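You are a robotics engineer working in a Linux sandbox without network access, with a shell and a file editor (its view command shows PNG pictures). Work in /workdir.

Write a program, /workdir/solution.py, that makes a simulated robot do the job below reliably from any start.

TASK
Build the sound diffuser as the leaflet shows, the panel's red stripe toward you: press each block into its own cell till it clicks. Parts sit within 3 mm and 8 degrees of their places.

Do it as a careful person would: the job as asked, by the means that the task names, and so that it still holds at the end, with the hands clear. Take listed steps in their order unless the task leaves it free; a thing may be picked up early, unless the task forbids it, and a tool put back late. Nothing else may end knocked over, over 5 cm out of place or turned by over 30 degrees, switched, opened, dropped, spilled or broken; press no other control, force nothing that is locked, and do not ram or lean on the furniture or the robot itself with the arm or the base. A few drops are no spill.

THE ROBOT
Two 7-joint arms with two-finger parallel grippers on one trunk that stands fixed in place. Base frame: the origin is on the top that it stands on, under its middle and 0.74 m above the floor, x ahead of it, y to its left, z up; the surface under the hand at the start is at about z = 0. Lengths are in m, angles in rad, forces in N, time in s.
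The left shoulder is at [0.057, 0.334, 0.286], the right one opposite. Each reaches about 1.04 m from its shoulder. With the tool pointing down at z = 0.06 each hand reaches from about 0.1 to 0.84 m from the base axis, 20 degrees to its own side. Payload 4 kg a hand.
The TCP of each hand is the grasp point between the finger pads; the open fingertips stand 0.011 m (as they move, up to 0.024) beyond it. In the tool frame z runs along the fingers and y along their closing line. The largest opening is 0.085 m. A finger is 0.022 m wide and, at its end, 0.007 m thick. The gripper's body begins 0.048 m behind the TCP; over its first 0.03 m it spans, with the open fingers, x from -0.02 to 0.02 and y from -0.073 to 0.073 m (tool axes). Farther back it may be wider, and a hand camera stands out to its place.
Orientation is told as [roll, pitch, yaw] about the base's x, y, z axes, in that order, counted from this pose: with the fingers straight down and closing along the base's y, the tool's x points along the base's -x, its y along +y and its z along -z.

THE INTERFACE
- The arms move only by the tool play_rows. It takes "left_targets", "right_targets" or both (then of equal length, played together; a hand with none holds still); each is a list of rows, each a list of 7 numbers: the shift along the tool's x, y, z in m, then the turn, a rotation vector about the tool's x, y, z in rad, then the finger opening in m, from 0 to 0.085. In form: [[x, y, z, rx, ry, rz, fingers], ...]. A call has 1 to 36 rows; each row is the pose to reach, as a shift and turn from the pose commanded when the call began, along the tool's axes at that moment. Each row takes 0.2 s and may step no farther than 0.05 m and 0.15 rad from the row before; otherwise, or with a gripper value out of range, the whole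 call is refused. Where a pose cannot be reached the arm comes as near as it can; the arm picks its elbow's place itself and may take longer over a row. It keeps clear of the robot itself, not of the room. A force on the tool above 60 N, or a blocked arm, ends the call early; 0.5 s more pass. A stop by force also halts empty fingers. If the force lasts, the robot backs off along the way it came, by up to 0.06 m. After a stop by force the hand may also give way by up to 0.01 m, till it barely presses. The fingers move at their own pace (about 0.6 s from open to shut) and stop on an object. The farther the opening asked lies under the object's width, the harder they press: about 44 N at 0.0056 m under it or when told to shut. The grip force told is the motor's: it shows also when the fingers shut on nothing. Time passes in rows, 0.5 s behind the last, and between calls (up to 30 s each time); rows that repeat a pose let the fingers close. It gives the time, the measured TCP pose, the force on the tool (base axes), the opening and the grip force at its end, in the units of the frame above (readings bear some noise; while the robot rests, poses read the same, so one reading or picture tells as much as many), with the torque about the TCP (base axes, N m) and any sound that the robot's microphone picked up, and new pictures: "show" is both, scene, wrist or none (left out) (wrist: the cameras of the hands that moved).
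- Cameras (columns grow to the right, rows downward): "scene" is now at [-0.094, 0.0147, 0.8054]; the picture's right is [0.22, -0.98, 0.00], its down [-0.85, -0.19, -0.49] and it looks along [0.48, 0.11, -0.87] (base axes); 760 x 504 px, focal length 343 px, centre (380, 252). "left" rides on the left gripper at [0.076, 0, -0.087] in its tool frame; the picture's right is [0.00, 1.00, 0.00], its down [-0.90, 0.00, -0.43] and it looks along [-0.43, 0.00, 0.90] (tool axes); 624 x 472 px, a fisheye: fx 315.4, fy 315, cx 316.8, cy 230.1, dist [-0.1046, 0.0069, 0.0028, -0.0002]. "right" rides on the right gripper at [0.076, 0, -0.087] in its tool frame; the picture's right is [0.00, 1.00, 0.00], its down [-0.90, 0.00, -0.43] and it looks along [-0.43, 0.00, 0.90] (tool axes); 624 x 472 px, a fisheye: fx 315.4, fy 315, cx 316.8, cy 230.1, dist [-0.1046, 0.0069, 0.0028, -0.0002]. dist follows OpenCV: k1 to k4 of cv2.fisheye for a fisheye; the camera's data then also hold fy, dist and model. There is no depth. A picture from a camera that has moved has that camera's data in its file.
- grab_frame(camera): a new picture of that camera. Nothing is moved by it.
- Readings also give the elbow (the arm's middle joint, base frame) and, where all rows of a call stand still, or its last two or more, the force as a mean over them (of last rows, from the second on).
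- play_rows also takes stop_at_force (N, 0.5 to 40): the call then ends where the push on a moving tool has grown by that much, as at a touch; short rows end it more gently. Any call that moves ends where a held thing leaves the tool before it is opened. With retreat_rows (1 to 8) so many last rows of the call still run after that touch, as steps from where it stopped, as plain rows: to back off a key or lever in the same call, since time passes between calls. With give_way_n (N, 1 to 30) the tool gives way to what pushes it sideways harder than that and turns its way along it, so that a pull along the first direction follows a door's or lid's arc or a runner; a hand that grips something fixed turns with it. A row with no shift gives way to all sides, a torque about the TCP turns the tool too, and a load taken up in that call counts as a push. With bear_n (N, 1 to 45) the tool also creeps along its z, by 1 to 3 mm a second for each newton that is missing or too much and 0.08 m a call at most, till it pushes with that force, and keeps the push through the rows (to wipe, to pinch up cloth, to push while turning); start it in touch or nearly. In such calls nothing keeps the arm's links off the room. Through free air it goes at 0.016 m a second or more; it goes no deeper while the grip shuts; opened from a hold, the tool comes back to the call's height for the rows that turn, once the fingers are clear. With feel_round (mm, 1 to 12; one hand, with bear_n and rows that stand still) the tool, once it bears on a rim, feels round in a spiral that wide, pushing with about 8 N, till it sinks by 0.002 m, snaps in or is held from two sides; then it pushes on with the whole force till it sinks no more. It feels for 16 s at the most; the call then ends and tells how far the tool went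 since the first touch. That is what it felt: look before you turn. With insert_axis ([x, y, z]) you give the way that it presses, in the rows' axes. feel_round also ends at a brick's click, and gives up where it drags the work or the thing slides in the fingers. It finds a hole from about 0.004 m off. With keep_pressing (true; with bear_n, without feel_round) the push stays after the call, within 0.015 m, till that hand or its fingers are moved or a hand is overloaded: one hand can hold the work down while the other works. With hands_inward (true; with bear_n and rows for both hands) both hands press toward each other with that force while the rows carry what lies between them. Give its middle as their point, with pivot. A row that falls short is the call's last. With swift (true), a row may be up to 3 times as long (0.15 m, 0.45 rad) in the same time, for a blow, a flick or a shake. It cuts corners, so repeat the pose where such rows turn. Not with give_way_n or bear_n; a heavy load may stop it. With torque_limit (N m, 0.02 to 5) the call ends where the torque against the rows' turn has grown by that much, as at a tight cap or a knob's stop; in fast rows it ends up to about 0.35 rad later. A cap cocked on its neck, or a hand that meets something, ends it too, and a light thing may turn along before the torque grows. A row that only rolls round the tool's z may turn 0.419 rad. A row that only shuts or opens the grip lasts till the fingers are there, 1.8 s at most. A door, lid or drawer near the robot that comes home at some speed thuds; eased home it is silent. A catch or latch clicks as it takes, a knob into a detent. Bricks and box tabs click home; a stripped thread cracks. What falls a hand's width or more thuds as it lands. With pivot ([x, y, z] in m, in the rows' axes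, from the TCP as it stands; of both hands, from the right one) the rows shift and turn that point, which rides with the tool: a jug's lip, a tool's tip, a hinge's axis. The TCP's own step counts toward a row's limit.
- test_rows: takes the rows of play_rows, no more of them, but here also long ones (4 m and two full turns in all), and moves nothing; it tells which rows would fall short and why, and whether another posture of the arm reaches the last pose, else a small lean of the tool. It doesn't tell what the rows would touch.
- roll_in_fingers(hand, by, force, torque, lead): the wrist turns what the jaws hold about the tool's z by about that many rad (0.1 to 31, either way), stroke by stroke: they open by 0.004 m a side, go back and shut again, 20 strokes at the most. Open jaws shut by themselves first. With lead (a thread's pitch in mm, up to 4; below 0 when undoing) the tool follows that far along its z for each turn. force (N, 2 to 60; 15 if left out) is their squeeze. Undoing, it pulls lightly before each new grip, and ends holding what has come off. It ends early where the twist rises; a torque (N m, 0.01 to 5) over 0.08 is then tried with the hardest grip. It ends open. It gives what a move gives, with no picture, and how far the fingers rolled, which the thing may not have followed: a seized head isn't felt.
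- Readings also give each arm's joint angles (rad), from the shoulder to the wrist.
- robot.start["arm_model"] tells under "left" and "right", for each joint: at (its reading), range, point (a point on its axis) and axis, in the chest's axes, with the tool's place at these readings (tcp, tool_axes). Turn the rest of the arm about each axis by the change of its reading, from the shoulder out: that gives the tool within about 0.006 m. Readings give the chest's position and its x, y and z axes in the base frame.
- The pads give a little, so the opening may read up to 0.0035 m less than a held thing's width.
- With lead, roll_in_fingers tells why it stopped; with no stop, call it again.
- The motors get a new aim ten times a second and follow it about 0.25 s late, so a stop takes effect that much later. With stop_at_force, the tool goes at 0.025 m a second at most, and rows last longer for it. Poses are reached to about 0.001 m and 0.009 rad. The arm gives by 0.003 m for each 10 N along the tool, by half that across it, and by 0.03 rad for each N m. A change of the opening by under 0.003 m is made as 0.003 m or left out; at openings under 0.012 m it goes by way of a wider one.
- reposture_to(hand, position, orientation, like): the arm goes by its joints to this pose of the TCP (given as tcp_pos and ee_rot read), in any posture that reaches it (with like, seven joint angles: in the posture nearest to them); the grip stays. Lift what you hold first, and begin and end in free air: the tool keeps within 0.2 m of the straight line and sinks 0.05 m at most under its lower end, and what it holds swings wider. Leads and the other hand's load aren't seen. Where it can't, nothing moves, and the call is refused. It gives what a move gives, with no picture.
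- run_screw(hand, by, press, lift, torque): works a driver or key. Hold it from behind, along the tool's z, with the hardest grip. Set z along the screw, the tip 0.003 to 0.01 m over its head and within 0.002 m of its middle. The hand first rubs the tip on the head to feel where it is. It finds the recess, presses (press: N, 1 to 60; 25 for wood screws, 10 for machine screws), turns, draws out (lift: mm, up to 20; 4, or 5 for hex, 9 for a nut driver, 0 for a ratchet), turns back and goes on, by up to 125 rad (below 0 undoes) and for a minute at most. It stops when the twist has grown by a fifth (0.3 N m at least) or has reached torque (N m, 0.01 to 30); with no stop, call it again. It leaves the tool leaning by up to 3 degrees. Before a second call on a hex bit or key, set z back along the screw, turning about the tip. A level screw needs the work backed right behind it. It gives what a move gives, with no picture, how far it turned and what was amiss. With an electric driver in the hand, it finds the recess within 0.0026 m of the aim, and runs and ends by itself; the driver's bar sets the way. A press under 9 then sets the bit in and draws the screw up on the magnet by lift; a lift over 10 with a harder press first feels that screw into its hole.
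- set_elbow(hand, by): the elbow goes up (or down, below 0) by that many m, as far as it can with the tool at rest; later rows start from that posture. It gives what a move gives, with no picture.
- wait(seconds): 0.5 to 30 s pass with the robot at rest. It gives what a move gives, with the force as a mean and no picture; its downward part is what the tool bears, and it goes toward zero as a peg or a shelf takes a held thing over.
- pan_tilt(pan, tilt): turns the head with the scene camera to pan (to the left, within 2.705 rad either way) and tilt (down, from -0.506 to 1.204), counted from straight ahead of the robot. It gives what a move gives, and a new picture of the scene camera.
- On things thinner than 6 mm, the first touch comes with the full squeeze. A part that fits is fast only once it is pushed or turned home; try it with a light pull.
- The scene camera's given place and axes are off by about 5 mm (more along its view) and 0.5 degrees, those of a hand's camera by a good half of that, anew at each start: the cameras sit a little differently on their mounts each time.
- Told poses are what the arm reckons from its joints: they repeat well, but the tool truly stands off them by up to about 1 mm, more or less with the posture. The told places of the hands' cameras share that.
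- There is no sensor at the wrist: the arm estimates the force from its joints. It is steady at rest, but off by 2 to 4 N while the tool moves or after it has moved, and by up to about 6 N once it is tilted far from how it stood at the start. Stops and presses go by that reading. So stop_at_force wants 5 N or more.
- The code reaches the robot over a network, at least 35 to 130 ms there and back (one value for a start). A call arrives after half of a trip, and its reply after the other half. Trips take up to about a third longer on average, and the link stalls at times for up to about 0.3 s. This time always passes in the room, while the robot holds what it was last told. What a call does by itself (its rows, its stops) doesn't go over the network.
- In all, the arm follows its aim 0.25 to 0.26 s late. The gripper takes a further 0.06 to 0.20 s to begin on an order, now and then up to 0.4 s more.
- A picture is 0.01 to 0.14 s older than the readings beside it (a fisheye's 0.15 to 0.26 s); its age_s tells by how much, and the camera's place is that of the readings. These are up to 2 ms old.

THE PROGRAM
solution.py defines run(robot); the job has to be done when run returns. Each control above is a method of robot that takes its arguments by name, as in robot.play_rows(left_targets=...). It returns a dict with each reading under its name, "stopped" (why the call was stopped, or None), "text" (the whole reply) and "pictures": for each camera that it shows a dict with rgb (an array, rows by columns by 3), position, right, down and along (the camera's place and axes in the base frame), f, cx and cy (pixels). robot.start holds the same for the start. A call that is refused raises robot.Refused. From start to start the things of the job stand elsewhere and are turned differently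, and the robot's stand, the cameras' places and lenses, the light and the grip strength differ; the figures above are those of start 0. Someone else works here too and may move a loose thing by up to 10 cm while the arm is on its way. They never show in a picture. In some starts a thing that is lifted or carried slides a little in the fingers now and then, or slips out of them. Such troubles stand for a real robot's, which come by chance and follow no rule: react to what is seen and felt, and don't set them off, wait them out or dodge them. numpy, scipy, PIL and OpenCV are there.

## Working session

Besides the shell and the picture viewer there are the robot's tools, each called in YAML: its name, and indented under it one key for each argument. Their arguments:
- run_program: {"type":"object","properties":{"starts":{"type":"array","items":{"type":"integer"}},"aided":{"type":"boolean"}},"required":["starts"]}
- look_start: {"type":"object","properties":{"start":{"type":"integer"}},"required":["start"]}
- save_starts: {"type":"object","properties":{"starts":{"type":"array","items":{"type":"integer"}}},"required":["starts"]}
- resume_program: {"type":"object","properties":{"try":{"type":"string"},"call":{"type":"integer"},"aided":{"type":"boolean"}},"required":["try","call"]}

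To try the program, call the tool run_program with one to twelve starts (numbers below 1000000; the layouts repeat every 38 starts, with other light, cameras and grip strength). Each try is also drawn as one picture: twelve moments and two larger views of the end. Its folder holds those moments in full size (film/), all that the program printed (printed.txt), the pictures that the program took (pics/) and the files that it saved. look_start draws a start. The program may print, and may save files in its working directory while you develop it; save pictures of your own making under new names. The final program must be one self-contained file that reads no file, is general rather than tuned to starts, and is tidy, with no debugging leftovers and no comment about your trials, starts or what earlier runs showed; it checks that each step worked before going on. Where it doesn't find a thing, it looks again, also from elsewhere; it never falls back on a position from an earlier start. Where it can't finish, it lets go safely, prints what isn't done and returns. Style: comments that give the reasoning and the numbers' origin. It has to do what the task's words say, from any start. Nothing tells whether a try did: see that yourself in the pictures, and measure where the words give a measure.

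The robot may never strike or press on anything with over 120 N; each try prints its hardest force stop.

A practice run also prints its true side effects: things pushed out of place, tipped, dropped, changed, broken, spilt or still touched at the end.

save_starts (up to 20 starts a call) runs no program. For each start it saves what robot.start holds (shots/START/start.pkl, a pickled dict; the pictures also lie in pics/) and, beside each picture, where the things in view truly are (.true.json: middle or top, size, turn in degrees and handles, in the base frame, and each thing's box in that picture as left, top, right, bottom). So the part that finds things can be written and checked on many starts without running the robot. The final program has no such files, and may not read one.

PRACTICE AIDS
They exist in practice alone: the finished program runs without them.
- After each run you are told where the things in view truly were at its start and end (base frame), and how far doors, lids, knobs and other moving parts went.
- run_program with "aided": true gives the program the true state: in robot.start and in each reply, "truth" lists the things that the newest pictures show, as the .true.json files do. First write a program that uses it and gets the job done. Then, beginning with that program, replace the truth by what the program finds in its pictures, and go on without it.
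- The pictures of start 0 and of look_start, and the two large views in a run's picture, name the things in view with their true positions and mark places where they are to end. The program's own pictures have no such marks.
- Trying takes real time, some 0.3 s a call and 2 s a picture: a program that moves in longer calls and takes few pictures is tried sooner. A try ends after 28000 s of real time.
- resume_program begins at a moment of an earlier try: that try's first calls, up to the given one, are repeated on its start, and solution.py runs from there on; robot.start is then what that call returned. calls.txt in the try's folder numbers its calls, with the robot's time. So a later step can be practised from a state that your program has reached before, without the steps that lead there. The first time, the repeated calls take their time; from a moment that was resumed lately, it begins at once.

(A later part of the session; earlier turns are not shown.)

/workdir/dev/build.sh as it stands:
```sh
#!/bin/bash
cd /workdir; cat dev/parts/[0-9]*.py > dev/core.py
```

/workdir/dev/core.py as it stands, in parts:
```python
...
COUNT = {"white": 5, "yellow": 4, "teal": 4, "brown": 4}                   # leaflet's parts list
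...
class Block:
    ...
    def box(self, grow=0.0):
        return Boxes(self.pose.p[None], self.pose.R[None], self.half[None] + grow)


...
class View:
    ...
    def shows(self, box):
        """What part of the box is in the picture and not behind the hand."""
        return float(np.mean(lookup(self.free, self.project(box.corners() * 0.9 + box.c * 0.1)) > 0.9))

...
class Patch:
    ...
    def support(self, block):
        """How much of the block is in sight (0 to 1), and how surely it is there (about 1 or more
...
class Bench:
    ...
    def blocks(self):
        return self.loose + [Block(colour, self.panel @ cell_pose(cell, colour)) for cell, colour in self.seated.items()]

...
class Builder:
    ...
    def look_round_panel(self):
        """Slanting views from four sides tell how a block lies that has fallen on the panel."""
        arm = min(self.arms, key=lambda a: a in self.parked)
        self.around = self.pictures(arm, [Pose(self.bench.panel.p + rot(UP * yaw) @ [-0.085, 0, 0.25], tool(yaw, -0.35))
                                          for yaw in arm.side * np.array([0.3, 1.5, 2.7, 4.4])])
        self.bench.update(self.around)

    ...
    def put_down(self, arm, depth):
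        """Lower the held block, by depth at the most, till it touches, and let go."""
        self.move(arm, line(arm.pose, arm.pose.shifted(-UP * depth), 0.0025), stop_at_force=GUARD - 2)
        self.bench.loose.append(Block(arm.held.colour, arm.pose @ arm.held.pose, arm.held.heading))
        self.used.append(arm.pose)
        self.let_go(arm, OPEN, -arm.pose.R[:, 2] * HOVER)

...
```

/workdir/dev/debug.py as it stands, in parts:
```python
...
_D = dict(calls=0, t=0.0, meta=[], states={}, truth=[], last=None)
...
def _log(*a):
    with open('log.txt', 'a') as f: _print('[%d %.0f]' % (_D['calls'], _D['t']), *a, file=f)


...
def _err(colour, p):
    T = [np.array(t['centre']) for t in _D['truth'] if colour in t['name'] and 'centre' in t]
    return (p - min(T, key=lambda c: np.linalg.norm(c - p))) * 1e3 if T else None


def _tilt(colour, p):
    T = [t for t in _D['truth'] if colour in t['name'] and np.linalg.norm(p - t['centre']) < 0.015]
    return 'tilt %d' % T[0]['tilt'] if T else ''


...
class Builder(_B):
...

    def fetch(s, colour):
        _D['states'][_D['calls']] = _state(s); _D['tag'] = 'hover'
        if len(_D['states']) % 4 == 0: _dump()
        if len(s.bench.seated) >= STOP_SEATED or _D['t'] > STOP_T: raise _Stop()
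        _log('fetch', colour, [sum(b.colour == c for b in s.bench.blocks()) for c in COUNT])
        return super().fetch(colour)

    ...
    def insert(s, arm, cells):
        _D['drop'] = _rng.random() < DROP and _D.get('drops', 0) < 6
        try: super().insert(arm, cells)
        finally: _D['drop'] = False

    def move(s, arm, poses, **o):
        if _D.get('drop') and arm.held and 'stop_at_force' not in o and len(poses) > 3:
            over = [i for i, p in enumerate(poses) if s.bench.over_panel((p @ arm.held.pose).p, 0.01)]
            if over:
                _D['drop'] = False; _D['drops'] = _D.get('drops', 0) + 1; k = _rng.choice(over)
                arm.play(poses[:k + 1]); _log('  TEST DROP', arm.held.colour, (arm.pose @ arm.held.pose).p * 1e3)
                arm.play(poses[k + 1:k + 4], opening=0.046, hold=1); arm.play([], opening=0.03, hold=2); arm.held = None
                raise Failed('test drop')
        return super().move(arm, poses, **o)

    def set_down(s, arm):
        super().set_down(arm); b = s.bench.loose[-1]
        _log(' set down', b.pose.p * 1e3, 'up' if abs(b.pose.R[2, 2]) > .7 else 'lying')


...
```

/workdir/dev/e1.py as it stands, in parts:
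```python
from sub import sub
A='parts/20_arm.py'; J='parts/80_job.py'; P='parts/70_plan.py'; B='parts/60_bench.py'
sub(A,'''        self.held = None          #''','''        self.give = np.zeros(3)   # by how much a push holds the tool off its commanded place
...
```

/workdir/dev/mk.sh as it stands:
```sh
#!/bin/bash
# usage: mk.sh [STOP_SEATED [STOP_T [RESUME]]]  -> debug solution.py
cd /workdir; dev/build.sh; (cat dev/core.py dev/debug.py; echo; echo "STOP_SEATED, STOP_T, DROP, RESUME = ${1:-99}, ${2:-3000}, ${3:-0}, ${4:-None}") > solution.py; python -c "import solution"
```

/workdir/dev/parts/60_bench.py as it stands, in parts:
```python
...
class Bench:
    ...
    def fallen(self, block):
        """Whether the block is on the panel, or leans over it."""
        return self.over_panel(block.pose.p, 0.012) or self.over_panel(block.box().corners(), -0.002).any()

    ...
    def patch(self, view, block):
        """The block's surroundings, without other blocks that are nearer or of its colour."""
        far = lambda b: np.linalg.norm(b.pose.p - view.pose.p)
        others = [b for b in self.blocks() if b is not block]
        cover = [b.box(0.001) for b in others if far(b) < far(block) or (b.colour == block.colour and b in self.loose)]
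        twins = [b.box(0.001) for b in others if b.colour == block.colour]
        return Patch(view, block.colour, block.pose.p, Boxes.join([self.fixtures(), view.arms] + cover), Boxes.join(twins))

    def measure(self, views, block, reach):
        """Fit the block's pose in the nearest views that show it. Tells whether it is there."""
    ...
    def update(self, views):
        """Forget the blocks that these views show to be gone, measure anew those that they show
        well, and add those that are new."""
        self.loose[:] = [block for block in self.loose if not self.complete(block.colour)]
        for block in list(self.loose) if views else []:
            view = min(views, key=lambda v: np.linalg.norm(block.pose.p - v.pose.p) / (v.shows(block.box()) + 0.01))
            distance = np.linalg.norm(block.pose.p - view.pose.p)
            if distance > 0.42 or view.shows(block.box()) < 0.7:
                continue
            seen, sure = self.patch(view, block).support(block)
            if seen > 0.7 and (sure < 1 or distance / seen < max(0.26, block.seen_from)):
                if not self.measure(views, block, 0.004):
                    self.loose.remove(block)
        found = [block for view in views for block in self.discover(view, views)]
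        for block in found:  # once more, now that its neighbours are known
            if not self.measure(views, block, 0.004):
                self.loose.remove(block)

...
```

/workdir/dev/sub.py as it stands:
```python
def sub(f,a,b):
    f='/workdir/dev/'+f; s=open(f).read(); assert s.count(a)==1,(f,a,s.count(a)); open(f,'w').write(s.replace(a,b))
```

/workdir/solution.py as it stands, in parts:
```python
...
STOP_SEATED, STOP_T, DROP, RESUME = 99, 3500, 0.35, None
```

```bash
cd /workdir/dev; cat sub.py; echo ----; cat t_fall.py; echo ----; cat t_replay.py; echo ----; cat t_fake.py; echo; echo ---; cat dbgio.py
```

```text
def sub(f,a,b):
    f='/workdir/dev/'+f; s=open(f).read(); assert s.count(a)==1,(f,a,s.count(a)); open(f,'w').write(s.replace(a,b))
----
"""all surveys during which a block lay on the panel"""
from dbgio import *
import sys,glob,os,time
def fallen(m):
    b=mkbench(m); out=[]; a=armof(m)
    for t in m['truth']:
        if 'centre' not in t or 'block' not in t['name']: continue
        c=np.array(t['centre']); col=t['name'].split()[0]
        if not b.over_panel(c,.012) or (a['held'] and np.linalg.norm(c-a['pose'][0])<.07): continue
        if any(np.linalg.norm(k.pose.p-c)<.004 for k in b.blocks()[len(b.loose):]): continue
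        out.append((col,c,t['tilt']))
    return out
def cases():
    if os.path.exists('fall.pkl'): return pickle.load(open('fall.pkl','rb'))
    out=[]
    for d in sorted(glob.glob('/workdir/runs/013_*')):
        run=d.split('/')[-1]; G={}
        for m in metas(run):
            F=fallen(m)
            if F and m['state']['plan']: G.setdefault((F[0][0],*np.round(F[0][1]*1e3/3).astype(int),F[0][2]//5,len(m['state']['seated'])),[]).append((m,F[0]))
        for k,g in G.items():
            S=[m for m,_ in g if m['tag']=='survey']; n=sorted({m['state']['surveys'] for m in S})[:3]
            out.append((run,g[0][1],[[m for m in S if m['state']['surveys']==i] for i in n],[m for m,_ in g if m['tag']!='survey'][:4]))
    pickle.dump(out,open('fall.pkl','wb')); return out
if __name__=='__main__':
  for n,(run,(col,c,tilt),SS,H) in enumerate(cases()):
    if sys.argv[1:] and str(n) not in sys.argv[1:]: continue
    print(n,run[-2:],col,c*1e3,tilt,'surveys',[len(S) for S in SS],'single',[m['call'] for m in H])
    for S in SS+([H] if len(H)>1 else [])+[[h] for h in H[:1]]:
        b=mkbench(S[0]); b.loose=[k for k in b.loose if not b.over_panel(k.pose.p,.012)]; t0=time.process_time(); b.update([mkview(m) for m in S])
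        print('    ',len(S),'views:',[(k.colour,((k.pose.p-c)*1e3).round().tolist(),'tilt %.0f'%np.degrees(np.arccos(abs(k.pose.R[2,2]))),'%.1f'%k.sure) for k in b.loose if b.over_panel(k.pose.p,.02)],'cpu %.0f'%(time.process_time()-t0))
----
from dbgio import *
import sys,time
# replays the perception of runs: prints blocks dropped / added / moved by each update; saves all measurements
def groups(M):
    g=[]
    for i,m in enumerate(M):
        if m['tag'] in('calib','survey'):
            if g and M[g[-1][-1]]['tag'] in('calib','survey') and M[g[-1][0]]['state']['surveys']==m['state']['surveys'] and m['call']-M[g[-1][-1]]['call']<12: g[-1].append(i); continue
        g.append([i])
    return g
OUT=[]
class B2(Bench):
    def measure(s,views,block,reach):
        new=block not in s.loose; r=super().measure(views,block,reach)
        vs=sorted([v for v in views if v.shows(block.box())>.6],key=lambda v:np.linalg.norm(block.pose.p-v.pose.p))[:2]
        if vs:
            ps=[s.patch(v,block) for v in vs]; su=[p.support(block) for p in ps]; k=max(range(len(ps)),key=lambda j:su[j])
            OUT.append(dict(tag=s.tag,ok=r,new=new,c=block.colour,p=block.pose.p,R=block.pose.R,seen=su[k][0],sure=su[k][1],dbg=ps[k].dbg,d=np.linalg.norm(block.pose.p-vs[k].pose.p),score=float(ps[k].score(block.pose.p[None],block.pose.R[None])[0]),view=s.idx[views.index(vs[k])]))
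        return r
if __name__=='__main__':
  for run in sys.argv[1:]:
    M=metas(run); OUT.clear()
    for g in groups(M):
        m=M[g[-1]]; B=mkbench(m); B.__class__=B2; B.tag=(run,g[-1]); B.idx=g
        later=M[min(g[-1]+1,len(M)-1)]['state']
        if B.sheet is None and later['sheet']: B.sheet=Pose(*later['sheet'])
        V=[mkview(M[i],later['arms'][M[i]['arm']=='right']['err']) for i in g]
        before={b:b.pose for b in B.loose}; B.update(V)
        f=lambda b:'%s %s %.1f'%(b.colour,(b.pose.p*1e3).round(),b.sure)
        ch=['-'+f(b) for b in before if b not in B.loose and not B.complete(b.colour)]+['+'+f(b) for b in B.loose if b not in before]+['~'+f(b)+' by %.0f'%(np.linalg.norm(b.pose.p-before[b].p)*1e3) for b in B.loose if b in before and np.linalg.norm(b.pose.p-before[b].p)>.007]
        if ch: print(run,g[-1],m['call'],m['tag'],*(ch if len(ch)<10 else [len(ch)]),flush=True)
    pickle.dump(OUT,open(f'/tmp/meas_{run}.pkl','wb'))
----
"""kinematic dry run of the planner: true layout known, no vision"""
import sys,time,pickle,common,core
from core import *
np.set_printoptions(precision=3,suppress=True,linewidth=150)
L=pickle.load(open('layouts.pkl','rb'))
import os
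if os.path.exists('layouts38.pkl'): L={**pickle.load(open('layouts38.pkl','rb')),**L}
PLAN={(r,c):dict(w='white',y='yellow',t='teal',b='brown')[ch] for r,row in enumerate('ybwt_/bw_yt/wtybw/t_bwy'.split('/')) for c,ch in enumerate(row) if ch!='_'}
class Fake:
    class Refused(Exception): pass
    def __init__(s,start):
        s.start=start; s.r={k:v for k,v in start.items() if k not in('pictures','arm_model')}; s.k={n:Arm(s,n) for n in('left','right')}; s.t=0; s.calls=0; s.B=None; s.w={}
    def play_rows(s,show=None,**kw):
        n='left' if 'left_targets' in kw else 'right'; rows=np.array(kw[n+'_targets']); a=s.k[n]
        d=np.diff(np.vstack([np.zeros(7),rows]),axis=0)
        assert len(rows)<=36 and np.linalg.norm(d[:,:3],axis=1).max()<=.05 and np.linalg.norm(d[:,3:6],axis=1).max()<=.15,(d,)
        base=a.pose; poses=[base@Pose(r[:3],rot(r[3:6])) for r in rows]
        r=dict(s.r); r['stopped']=None
        st=kw.get('stop_at_force'); arm=next(x for x in s.B.arms if x.name==n)
        if st and arm.held:
            fl=CELL_FLOOR if s.B.bench.over_panel(poses[-1].p) and abs(arm.held.pose.R[2,2])>.9 else None
            if fl:
                poses=[p.shifted(UP*max(0,fl-arm.held.box().at(p).corners()[...,2].min())) for p in poses]; r['stopped']='touch'
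                if st>18: r['heard']='snap'
        q=a.q
        for p in poses:
            save=a.range.copy(); a.range=save+[-.1,.1]; res=a.follow(q,[p]); a.range=save
            if res is None: print('   !! falls short',n,p.p); break
            q=res[0]; a.pose=p
        a.q=q
        r[n+'_tcp_pos']=a.pose.p; r[n+'_ee_rot']=Rotation.from_matrix(a.pose.R@DOWN_R).as_euler('xyz'); r[n+'_joint angles']=q
        r[n+'_gripper_width']=max(rows[-1][6],s.w.get(n,0)) if rows[-1][6]<s.w.get(n,0) else rows[-1][6]
        s.t+=.6+(np.linalg.norm(d[:,:3],axis=1).clip(.005,9).sum()/.025 if st else .2*len(rows)); s.calls+=1
        s.r={k:v for k,v in r.items() if k!='heard'}; return r
    def reposture_to(s,hand,position,orientation,like):
        a=s.k[hand]; g=Pose(np.array(position),Rotation.from_euler('xyz',orientation).as_matrix()@DOWN_R); q=np.array(like)
        q=a.follow(q,line(a.forward(q)[0],g))[0]
        if VERB: print('  reposture',hand,a.q,q)
        a.q,a.pose=q,g; s.t+=8; s.nr=getattr(s,'nr',0)+1
        s.r[hand+'_tcp_pos']=g.p; s.r[hand+'_ee_rot']=np.array(orientation); s.r[hand+'_joint angles']=q
        return s.r
    def set_elbow(s,hand,by):
        a=s.k[hand]; z=a.forward(a.q)[1][3][2]+by
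        def f(q):
            p,pts,_=a.forward(q); return np.r_[p.p-a.pose.p,rotvec(p.R@a.pose.R.T),pts[3][2]-z]
        a.q=least_squares(f,a.q).x; s.t+=2; s.ne=getattr(s,'ne',0)+1; s.r[hand+'_joint angles']=a.q
        return s.r
    def pan_tilt(s,**k): pass
VERB='-v' in sys.argv
class B(Builder):
    def picture(s,arm): s.np=getattr(s,'np',0)+1; return None
    def find_panel(s): return Pose(*s.L[0])
    def read_leaflet(s,views):
        s.bench.sheet=Pose(*s.L[1]); s.plan=PLAN
        if s.surveys==0: s.bench.loose=[Block(c,Pose(*p),1e-6*(np.sign(p[1][2,2]) if abs(p[1][2,2])>.7 else s.rng.choice([-1,1]))) for c,p in s.L[2]]
    def check_load(s,arm): s.picture(arm); arm.held.heading+=2*np.sign(arm.held.heading); return type('V',(),dict(arms=Boxes.spans([])))
    def take(s,arm,g):
        s.robot.w[arm.name]=g.width
        if VERB: print('  take',arm.name,g.block.colour,g.block.pose.p,'h%d cost %.1f'%(g.handlings,g.cost),'z',g.pose.R[:,2],'t %.0f cpu %.0f'%(s.robot.t,time.process_time()-s.t0))
        s.nt=getattr(s,'nt',0)+1
        super().take(arm,g)
    def empty_cells(s,c):
        return super().empty_cells(c) if any(b.colour==c for b in s.bench.loose) or any(a.held for a in s.arms) else []
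    def let_go(s,arm,*a): s.robot.w[arm.name]=0; super().let_go(arm,*a)
    def park(s,arm):
        if arm not in s.parked: s.npark=getattr(s,'npark',0)+1
        super().park(arm)
core.heading_seen=lambda *a:0
Bench.update=lambda s,v:None
core.fit_panel=lambda v,p,*a:p
core.calibrate=lambda v,p,*a:(np.zeros(6),p,0.1)
if __name__=='__main__':
  for a in sys.argv[1:]:
    if a=='-v': continue
    s,st=(int(x) for x in (a+':'+a).split(':')[:2])
    R=Fake(common.load(st)); b=B(R); R.B=b; b.L=L[s]; b.t0=time.process_time(); b.rng=np.random.default_rng(st)
    try: b.build()
    except Failed as e: print('STOP',e)
    print(a,'seated',len(b.bench.seated) if b.bench else 0,'takes',getattr(b,'nt',0),'parks',getattr(b,'npark',0),'pics',getattr(b,'np',0),'rep',getattr(R,'nr',0),'elb',getattr(R,'ne',0),'calls',R.calls,'t %.0f cpu %.0f'%(R.t,time.process_time()-b.t0),flush=True)

---
from core import *
import pickle
np.set_printoptions(precision=1,suppress=True,linewidth=170)
class FA:
    def __init__(s,d): s.pose=Pose(*d['pose']); s.width=d['width']
def metas(run): return pickle.load(open(f'/workdir/runs/{run}/dbg.pkl','rb'))['meta']
def armof(m): return m['state']['arms'][m['arm']=='right']
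def rgb(m): return cv2.imdecode(m['jpg'],1)
def mkview(m,err=None):
    a=armof(m); held=[Block(a['held'][0],Pose(*a['held'][1])).box(.006).at(Pose(*a['pose']))] if a['held'] else []
    v=View(dict(m['lens'],rgb=rgb(m)),FA(a),Boxes.join(held)); e=a['err'] if err is None else err
    if e is not None: v.mount(e)
    return v
def mkbench(m):
    st=m['state']; b=Bench(Pose(*st['panel'])); b.sheet=st['sheet'] and Pose(*st['sheet']); b.seated=dict(st['seated'])
    for c,p,f in st['loose']: b.loose.append(Block(c,Pose(*p))); k=b.loose[-1]; k.seen_from,k.heading,k.sure=f if isinstance(f,tuple) else (f,0,2)
    return b
def draw(view,blocks,k=1,col=(255,0,255),im=None):
    if im is None:
        im=np.clip(np.exp(view.log)-4,0,255).astype(np.uint8)[...,::-1].copy(); im=cv2.resize(im,None,fx=k,fy=k,interpolation=cv2.INTER_CUBIC)
    for b in blocks:
        c=b.box().corners()[0]
        for e in EDGES:
            P=c[e[0]]+(c[e[1]]-c[e[0]])*np.linspace(0,1,5)[:,None]
            if ((P-view.pose.p)@view.pose.R[:,2]).min()<0.02: continue
            cv2.polylines(im,[np.round(((view.project(P)+.5)*k-.5)*16).astype(np.int32)],False,col,1,cv2.LINE_AA,4)
    return im
def crop(im,uv,r,k=1):
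    return cv2.getRectSubPix(im,(int(2*r*k),int(2*r*k)),(float((uv[0]+.5)*k),float((uv[1]+.5)*k)))
def sheet(ims,n,labels=None):
    ims=[i.copy() for i in ims]
    for i,l in zip(ims,labels or []): cv2.putText(i,str(l),(3,14),0,.45,(0,255,255),1)
    while len(ims)%n: ims.append(np.zeros_like(ims[0]))
    cv2.imwrite('/workdir/dev/v.jpg',np.vstack([np.hstack(ims[i:i+n]) for i in range(0,len(ims),n)]),[1,90])
class _R:
    class Refused(Exception): pass
def dbg(run): return pickle.load(open(f'/workdir/runs/{run}/dbg.pkl','rb'))
def mkbuilder(st,start):
    import common
    R=_R(); R.start=common.load(start%38); b=Builder(R); b.bench=mkbench(dict(state=st))
    b.plan,b.surveys,b.vain=st['plan'],st['surveys'],[Pose(*v) for v in st['vain']]
    b.parked={a for a in b.arms if a.name in st['parked']}
    for a,x in zip(b.arms,st['arms']):
        a.camera_error,a.opening,a.pose,a.q,a.width=x['err'],x['opening'],Pose(*x['pose']),x['q'],x['width']
        a.held=x['held'] and Block(x['held'][0],Pose(*x['held'][1]),*x['held'][2:])
    return b
```

```bash
cd /workdir/dev; python - <<'E'
from sub import sub
sub('parts/60_bench.py','''            distance = np.linalg.norm(block.pose.p - view.pose.p)
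            if distance > 0.42 or view.shows(block.box()) < 0.7:
                continue
            seen, sure = self.patch(view, block).support(block)
            if seen > 0.7 and (sure < 1 or distance / seen < max(0.26, block.seen_from)):
                if not self.measure(views, block, 0.004):
                    self.loose.remove(block)
''','''            distance = np.linalg.norm(block.pose.p - view.pose.p)
            if distance > 0.42 or view.shows(block.box()) < 0.7:
                continue
            seen, sure = self.patch(view, block).support(block)
            due = seen > 0.7 and (sure < 1 or distance / seen < max(0.26, block.seen_from))
            if (due or len(views) > 1 and self.fallen(block)) and not self.measure(views, block, 0.004):
                self.loose.remove(block)
''')
E
./build.sh; (time python t_fall.py 2>&1 | cut -c1-200 > /tmp/fall.out) 2>&1 | grep real & 
(python t_fake.py $(seq 0 37) 2>&1 | uniq | cut -c1-150 > /tmp/fake.out) & sleep 560; cat /tmp/fall.out
```

```text
real	9m16.215s
0 45 white [380.  50.  50.] 22 surveys [7] single [68, 70, 72, 73]
     7 views: [('white', [-1.0, 0.0, 1.0], 'tilt 22', '2.5')] cpu 13
     4 views: [('white', [-2.0, 1.0, 1.0], 'tilt 21', '2.4')] cpu 7
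     1 views: [('white', [-7.0, 2.0, 12.0], 'tilt 82', '1.6')] cpu 1
1 45 yellow [503. -57.  59.] 45 surveys [7] single [203, 207, 210, 213]
     7 views: [('yellow', [-2.0, 0.0, 2.0], 'tilt 45', '1.9')] cpu 4
     4 views: [('yellow', [-0.0, 0.0, -1.0], 'tilt 44', '2.0')] cpu 15
     1 views: [('yellow', [-3.0, 6.0, 5.0], 'tilt 85', '1.9')] cpu 1
2 45 teal [481.  54. 152.] 34 surveys [] single [519]
     1 views: [] cpu 4
3 46 white [503.  11.  44.] 0 surveys [] single [81, 83]
     2 views: [('white', [-0.0, -1.0, 0.0], 'tilt 5', '3.0')] cpu 2
     1 views: [('white', [-2.0, 2.0, 2.0], 'tilt 6', '2.4')] cpu 1
4 46 yellow [307. -41.  57.] 90 surveys [] single [358, 361]
     2 views: [('yellow', [-1.0, -1.0, 1.0], 'tilt 90', '1.9')] cpu 4
     1 views: [('yellow', [-1.0, -1.0, 1.0], 'tilt 90', '1.9')] cpu 1
5 46 yellow [502. -72.  56.] 0 surveys [] single [384, 387]
     2 views: [('yellow', [-1.0, -1.0, 1.0], 'tilt 0', '1.9')] cpu 3
     1 views: [('yellow', [-1.0, 0.0, -0.0], 'tilt 0', '1.9')] cpu 2
6 46 teal [339. -72.  57.] 90 surveys [] single [472, 474]
     2 views: [('teal', [-2.0, -1.0, 1.0], 'tilt 90', '2.0')] cpu 3
     1 views: [('teal', [1.0, -3.0, -3.0], 'tilt 82', '2.0')] cpu 1
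7 46 teal [340. -70.  57.] 90 surveys [] single [480, 485]
     2 views: [('teal', [-0.0, -1.0, 1.0], 'tilt 90', '2.0')] cpu 2
     1 views: [('teal', [0.0, -1.0, 1.0], 'tilt 90', '1.9')] cpu 1
8 46 teal [342. -71.  57.] 90 surveys [7] single [491, 512, 518, 523]
     7 views: [('teal', [-1.0, -1.0, 1.0], 'tilt 90', '2.0')] cpu 5
     4 views: [('teal', [-0.0, -1.0, 1.0], 'tilt 90', '1.8')] cpu 5
     1 views: [('teal', [-1.0, -1.0, 1.0], 'tilt 90', '2.0')] cpu 1
9 46 teal [344. -71.  57.] 90 surveys [7] single [529, 532, 538, 559]
     7 views: [('teal', [1.0, -3.0, 1.0], 'tilt 90', '1.8')] cpu 5
     4 views: [('teal', [-0.0, -2.0, 2.0], 'tilt 90', '1.8')] cpu 5
     1 views: [('teal', [-1.0, -1.0, 1.0], 'tilt 90', '2.0')] cpu 1
10 46 teal [347. -74.  57.] 90 surveys [] single [565, 570]
     2 views: [('teal', [-2.0, -1.0, 1.0], 'tilt 90', '1.9')] cpu 2
     1 views: [('teal', [-1.0, -0.0, 1.0], 'tilt 90', '1.9')] cpu 1
11 46 teal [354. -77.  57.] 90 surveys [7, 7, 7] single [576, 579, 580, 601]
     7 views: [('teal', [0.0, 0.0, 4.0], 'tilt 88', '2.0')] cpu 4
     7 views: [('teal', [-1.0, -1.0, 1.0], 'tilt 90', '2.0')] cpu 4
     7 views: [('teal', [-1.0, -1.0, 1.0], 'tilt 90', '2.0')] cpu 5
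     4 views: [('teal', [-1.0, -2.0, 1.0], 'tilt 90', '1.9')] cpu 4
     1 views: [('teal', [-2.0, -2.0, 1.0], 'tilt 90', '1.9')] cpu 1
12 47 teal [338. -20.  78.] 27 surveys [] single [505, 507, 509, 511]
     4 views: [('teal', [-0.0, -0.0, 0.0], 'tilt 27', '1.9')] cpu 5
     1 views: [('teal', [-1.0, -0.0, -3.0], 'tilt 27', '1.9')] cpu 1
13 47 brown [379.  11.  81.] 0 surveys [] single [547, 549]
     2 views: [('brown', [-7.0, -5.0, -3.0], 'tilt 8', '1.7')] cpu 2
     1 views: [('brown', [-3.0, -0.0, 1.0], 'tilt 4', '1.8')] cpu 1
14 48 white [381.  78.  53.] 0 surveys [] single [65, 68]
     2 views: [('white', [2.0, -1.0, 1.0], 'tilt 0', '3.3')] cpu 15
     1 views: [('white', [2.0, -1.0, 1.0], 'tilt 0', '3.1')] cpu 3
15 48 white [378.  53.  44.] 0 surveys [] single [78, 82]
     2 views: [('white', [4.0, -2.0, 4.0], 'tilt 7', '2.7')] cpu 10
     1 views: [('white', [2.0, -0.0, -1.0], 'tilt 0', '3.3')] cpu 5
16 48 white [465. -33.  52.] 152 surveys [] single [135, 137, 139]
     3 views: [('white', [2.0, -0.0, 1.0], 'tilt 25', '2.7')] cpu 23
     1 views: [('white', [1.0, -1.0, 1.0], 'tilt 25', '2.1')] cpu 2
17 49 white [420. -53.  53.] 0 surveys [7] single [82, 103]
     7 views: [('white', [0.0, -0.0, 3.0], 'tilt 3', '3.2')] cpu 12
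     2 views: [('white', [1.0, -1.0, -0.0], 'tilt 1', '3.2')] cpu 7
     1 views: [] cpu 1
18 49 yellow [406.   0. 110.] 180 surveys [7, 7, 7] single [405, 425, 444, 462]
     7 views: [('yellow', [1.0, -1.0, 1.0], 'tilt 1', '1.8')] cpu 5
     7 views: [('yellow', [0.0, -1.0, 1.0], 'tilt 2', '1.7')] cpu 5
     7 views: [('yellow', [1.0, -1.0, 1.0], 'tilt 4', '1.8')] cpu 7
     4 views: [('yellow', [-18.0, 32.0, -36.0], 'tilt 89', '1.2')] cpu 1
     1 views: [('yellow', [-18.0, 32.0, -36.0], 'tilt 89', '1.2')] cpu 1
19 51 white [353. -65.  53.] 0 surveys [] single [139, 143]
     2 views: [('white', [-1.0, -3.0, 7.0], 'tilt 6', '1.3')] cpu 4
     1 views: [('white', [-4.0, -1.0, 1.0], 'tilt 0', '3.3')] cpu 2
20 51 white [403. -74.  53.] 5 surveys [7] single [153, 174]
     7 views: [('white', [-1.0, -1.0, 1.0], 'tilt 4', '3.3')] cpu 16
     2 views: [('white', [-1.0, -1.0, 1.0], 'tilt 5', '3.1')] cpu 12
     1 views: [('white', [-1.0, -1.0, 3.0], 'tilt 6', '3.2')] cpu 1
21 51 white [419. -71.  47.] 18 surveys [] single [184, 187]
     2 views: [('white', [-2.0, -1.0, -0.0], 'tilt 18', '3.3')] cpu 13
     1 views: [('white', [-2.0, -1.0, 2.0], 'tilt 17', '3.1')] cpu 4
22 51 yellow [499. -30.  63.] 46 surveys [] single [482, 485, 489, 493]
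     4 views: [('yellow', [-1.0, -1.0, 1.0], 'tilt 45', '1.9')] cpu 5
     1 views: [('yellow', [-2.0, -1.0, 3.0], 'tilt 45', '1.9')] cpu 1
23 51 teal [484.  -6.  97.] 0 surveys [] single [537, 539]
     2 views: [('teal', [-2.0, -1.0, 1.0], 'tilt 1', '2.0')] cpu 2
     1 views: [('teal', [-3.0, -2.0, -3.0], 'tilt 1', '1.8')] cpu 1
24 52 white [421. -77.  52.] 30 surveys [] single [80, 83, 85]
     3 views: [('white', [1.0, 1.0, 2.0], 'tilt 29', '3.3')] cpu 5
     1 views: [('white', [1.0, -3.0, 12.0], 'tilt 78', '1.1')] cpu 2
25 52 white [421. -73.  51.] 24 surveys [] single [91, 95]
     2 views: [('white', [2.0, 1.0, 1.0], 'tilt 23', '3.3')] cpu 3
     1 views: [('white', [8.0, 5.0, 7.0], 'tilt 12', '1.5')] cpu 2
26 52 white [419. -72.  44.] 0 surveys [7] single [105, 128, 134, 137]
     7 views: [('white', [1.0, 2.0, 2.0], 'tilt 2', '2.8')] cpu 18
     4 views: [('white', [2.0, 1.0, 0.0], 'tilt 6', '2.4')] cpu 16
     1 views: [('white', [2.0, 0.0, 2.0], 'tilt 6', '3.3')] cpu 2
27 52 white [505.  53.  54.] 46 surveys [7] single [175, 196]
     7 views: [('white', [1.0, 1.0, 2.0], 'tilt 44', '3.0')] cpu 11
     2 views: [('white', [1.0, 1.0, 1.0], 'tilt 44', '1.2')] cpu 5
     1 views: [] cpu 2
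28 53 white [378.  53.  44.] 0 surveys [] single [74, 78]
     2 views: [('white', [-2.0, -0.0, -1.0], 'tilt 6', '2.6')] cpu 4
     1 views: [('white', [-1.0, -1.0, -1.0], 'tilt 0', '2.8')] cpu 2
29 53 white [491.  24.  53.] 0 surveys [7] single [102, 122]
     7 views: [('white', [1.0, -1.0, 1.0], 'tilt 0', '2.2')] cpu 18
     2 views: [('white', [-0.0, -2.0, 1.0], 'tilt 0', '3.2')] cpu 10
     1 views: [] cpu 1
30 53 white [463. -77.  55.] 139 surveys [7, 7, 7] single [191, 192, 213, 217]
     7 views: [('white', [-0.0, -3.0, -0.0], 'tilt 39', '1.9')] cpu 22
     7 views: [('white', [0.0, -2.0, 1.0], 'tilt 38', '1.4')] cpu 11
     7 views: [('white', [1.0, -2.0, 1.0], 'tilt 42', '1.3')] cpu 14
     4 views: [('white', [-1.0, -2.0, -0.0], 'tilt 39', '3.2')] cpu 16
     1 views: [] cpu 1
31 53 white [462. -74.  52.] 151 surveys [7, 7] single [315, 335, 354, 356]
     7 views: [('white', [2.0, -1.0, 0.0], 'tilt 23', '1.2')] cpu 16
     7 views: [('white', [0.0, -2.0, 0.0], 'tilt 28', '3.2')] cpu 23
     4 views: [('white', [-0.0, -2.0, -1.0], 'tilt 26', '3.0')] cpu 17
     1 views: [('white', [0.0, -2.0, 1.0], 'tilt 25', '2.0')] cpu 1
32 53 white [463. -29.  42.] 180 surveys [] single [384, 388, 392, 394]
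     4 views: [('white', [-1.0, -1.0, -1.0], 'tilt 4', '3.3')] cpu 21
     1 views: [('white', [-9.0, -3.0, 16.0], 'tilt 8', '2.0')] cpu 2
33 54 white [421.  -6.  53.] 180 surveys [] single [208, 210]
     2 views: [('white', [-0.0, -0.0, 1.0], 'tilt 0', '3.3')] cpu 11
     1 views: [('white', [-0.0, -0.0, 1.0], 'tilt 0', '3.0')] cpu 3
34 54 white [461. -30.  42.] 180 surveys [] single [227, 230, 232]
     3 views: [('white', [1.0, -1.0, -1.0], 'tilt 6', '2.5')] cpu 14
     1 views: [('white', [0.0, -7.0, 15.0], 'tilt 7', '1.9')] cpu 2
```

```bash
sleep 420; cat /tmp/fake.out
```

```text
(no output)
```

```bash
cd /workdir/dev; python - <<'E'
from sub import sub
sub('debug.py',"""        _D['drop'] = _rng.random() < DROP and _D.get('drops', 0) < 6""","""        _D['drop'] = _rng.random() < DROP and _D.get(arm.held.colour, 0) < 1""")
sub('debug.py',"""_D['drops'] = _D.get('drops', 0) + 1;""","""_D[arm.held.colour] = _D.get(arm.held.colour, 0) + 1;""")
sub('debug.py',"""    def fetch(s, colour):""","""    def look_round_panel(s):
        _D['tag'] = 'round'; super().look_round_panel()
        _log('round', len(s.around), [(b.colour, b.pose.p * 1e3, _err(b.colour, b.pose.p), round(float(np.degrees(np.arccos(min(1, abs(b.pose.R[2, 2])))))), _tilt(b.colour, b.pose.p)) for b in s.bench.loose if s.bench.fallen(b)], [sum(b.colour == c for b in s.bench.blocks()) for c in COUNT])
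        _D['tag'] = 'hover'

    def fetch(s, colour):""")
sub('debug.py',"""    def set_down(s, arm):
        super().set_down(arm); b = s.bench.loose[-1]""","""    def put_down(s, arm, depth):
        super().put_down(arm, depth); b = s.bench.loose[-1]""")
E
sleep 300; cat /tmp/fake.out; ps aux | grep t_fake | head -3
```

```text
agent     5972  0.0  0.0   4320  2656 ?        S    04:27   0:00 grep t_fake
```

```bash
cd /workdir/dev; ./mk.sh 99 3500 0.4 && tail -2 ../solution.py
```

```text
STOP_SEATED, STOP_T, DROP, RESUME = 99, 3500, 0.4, None
```

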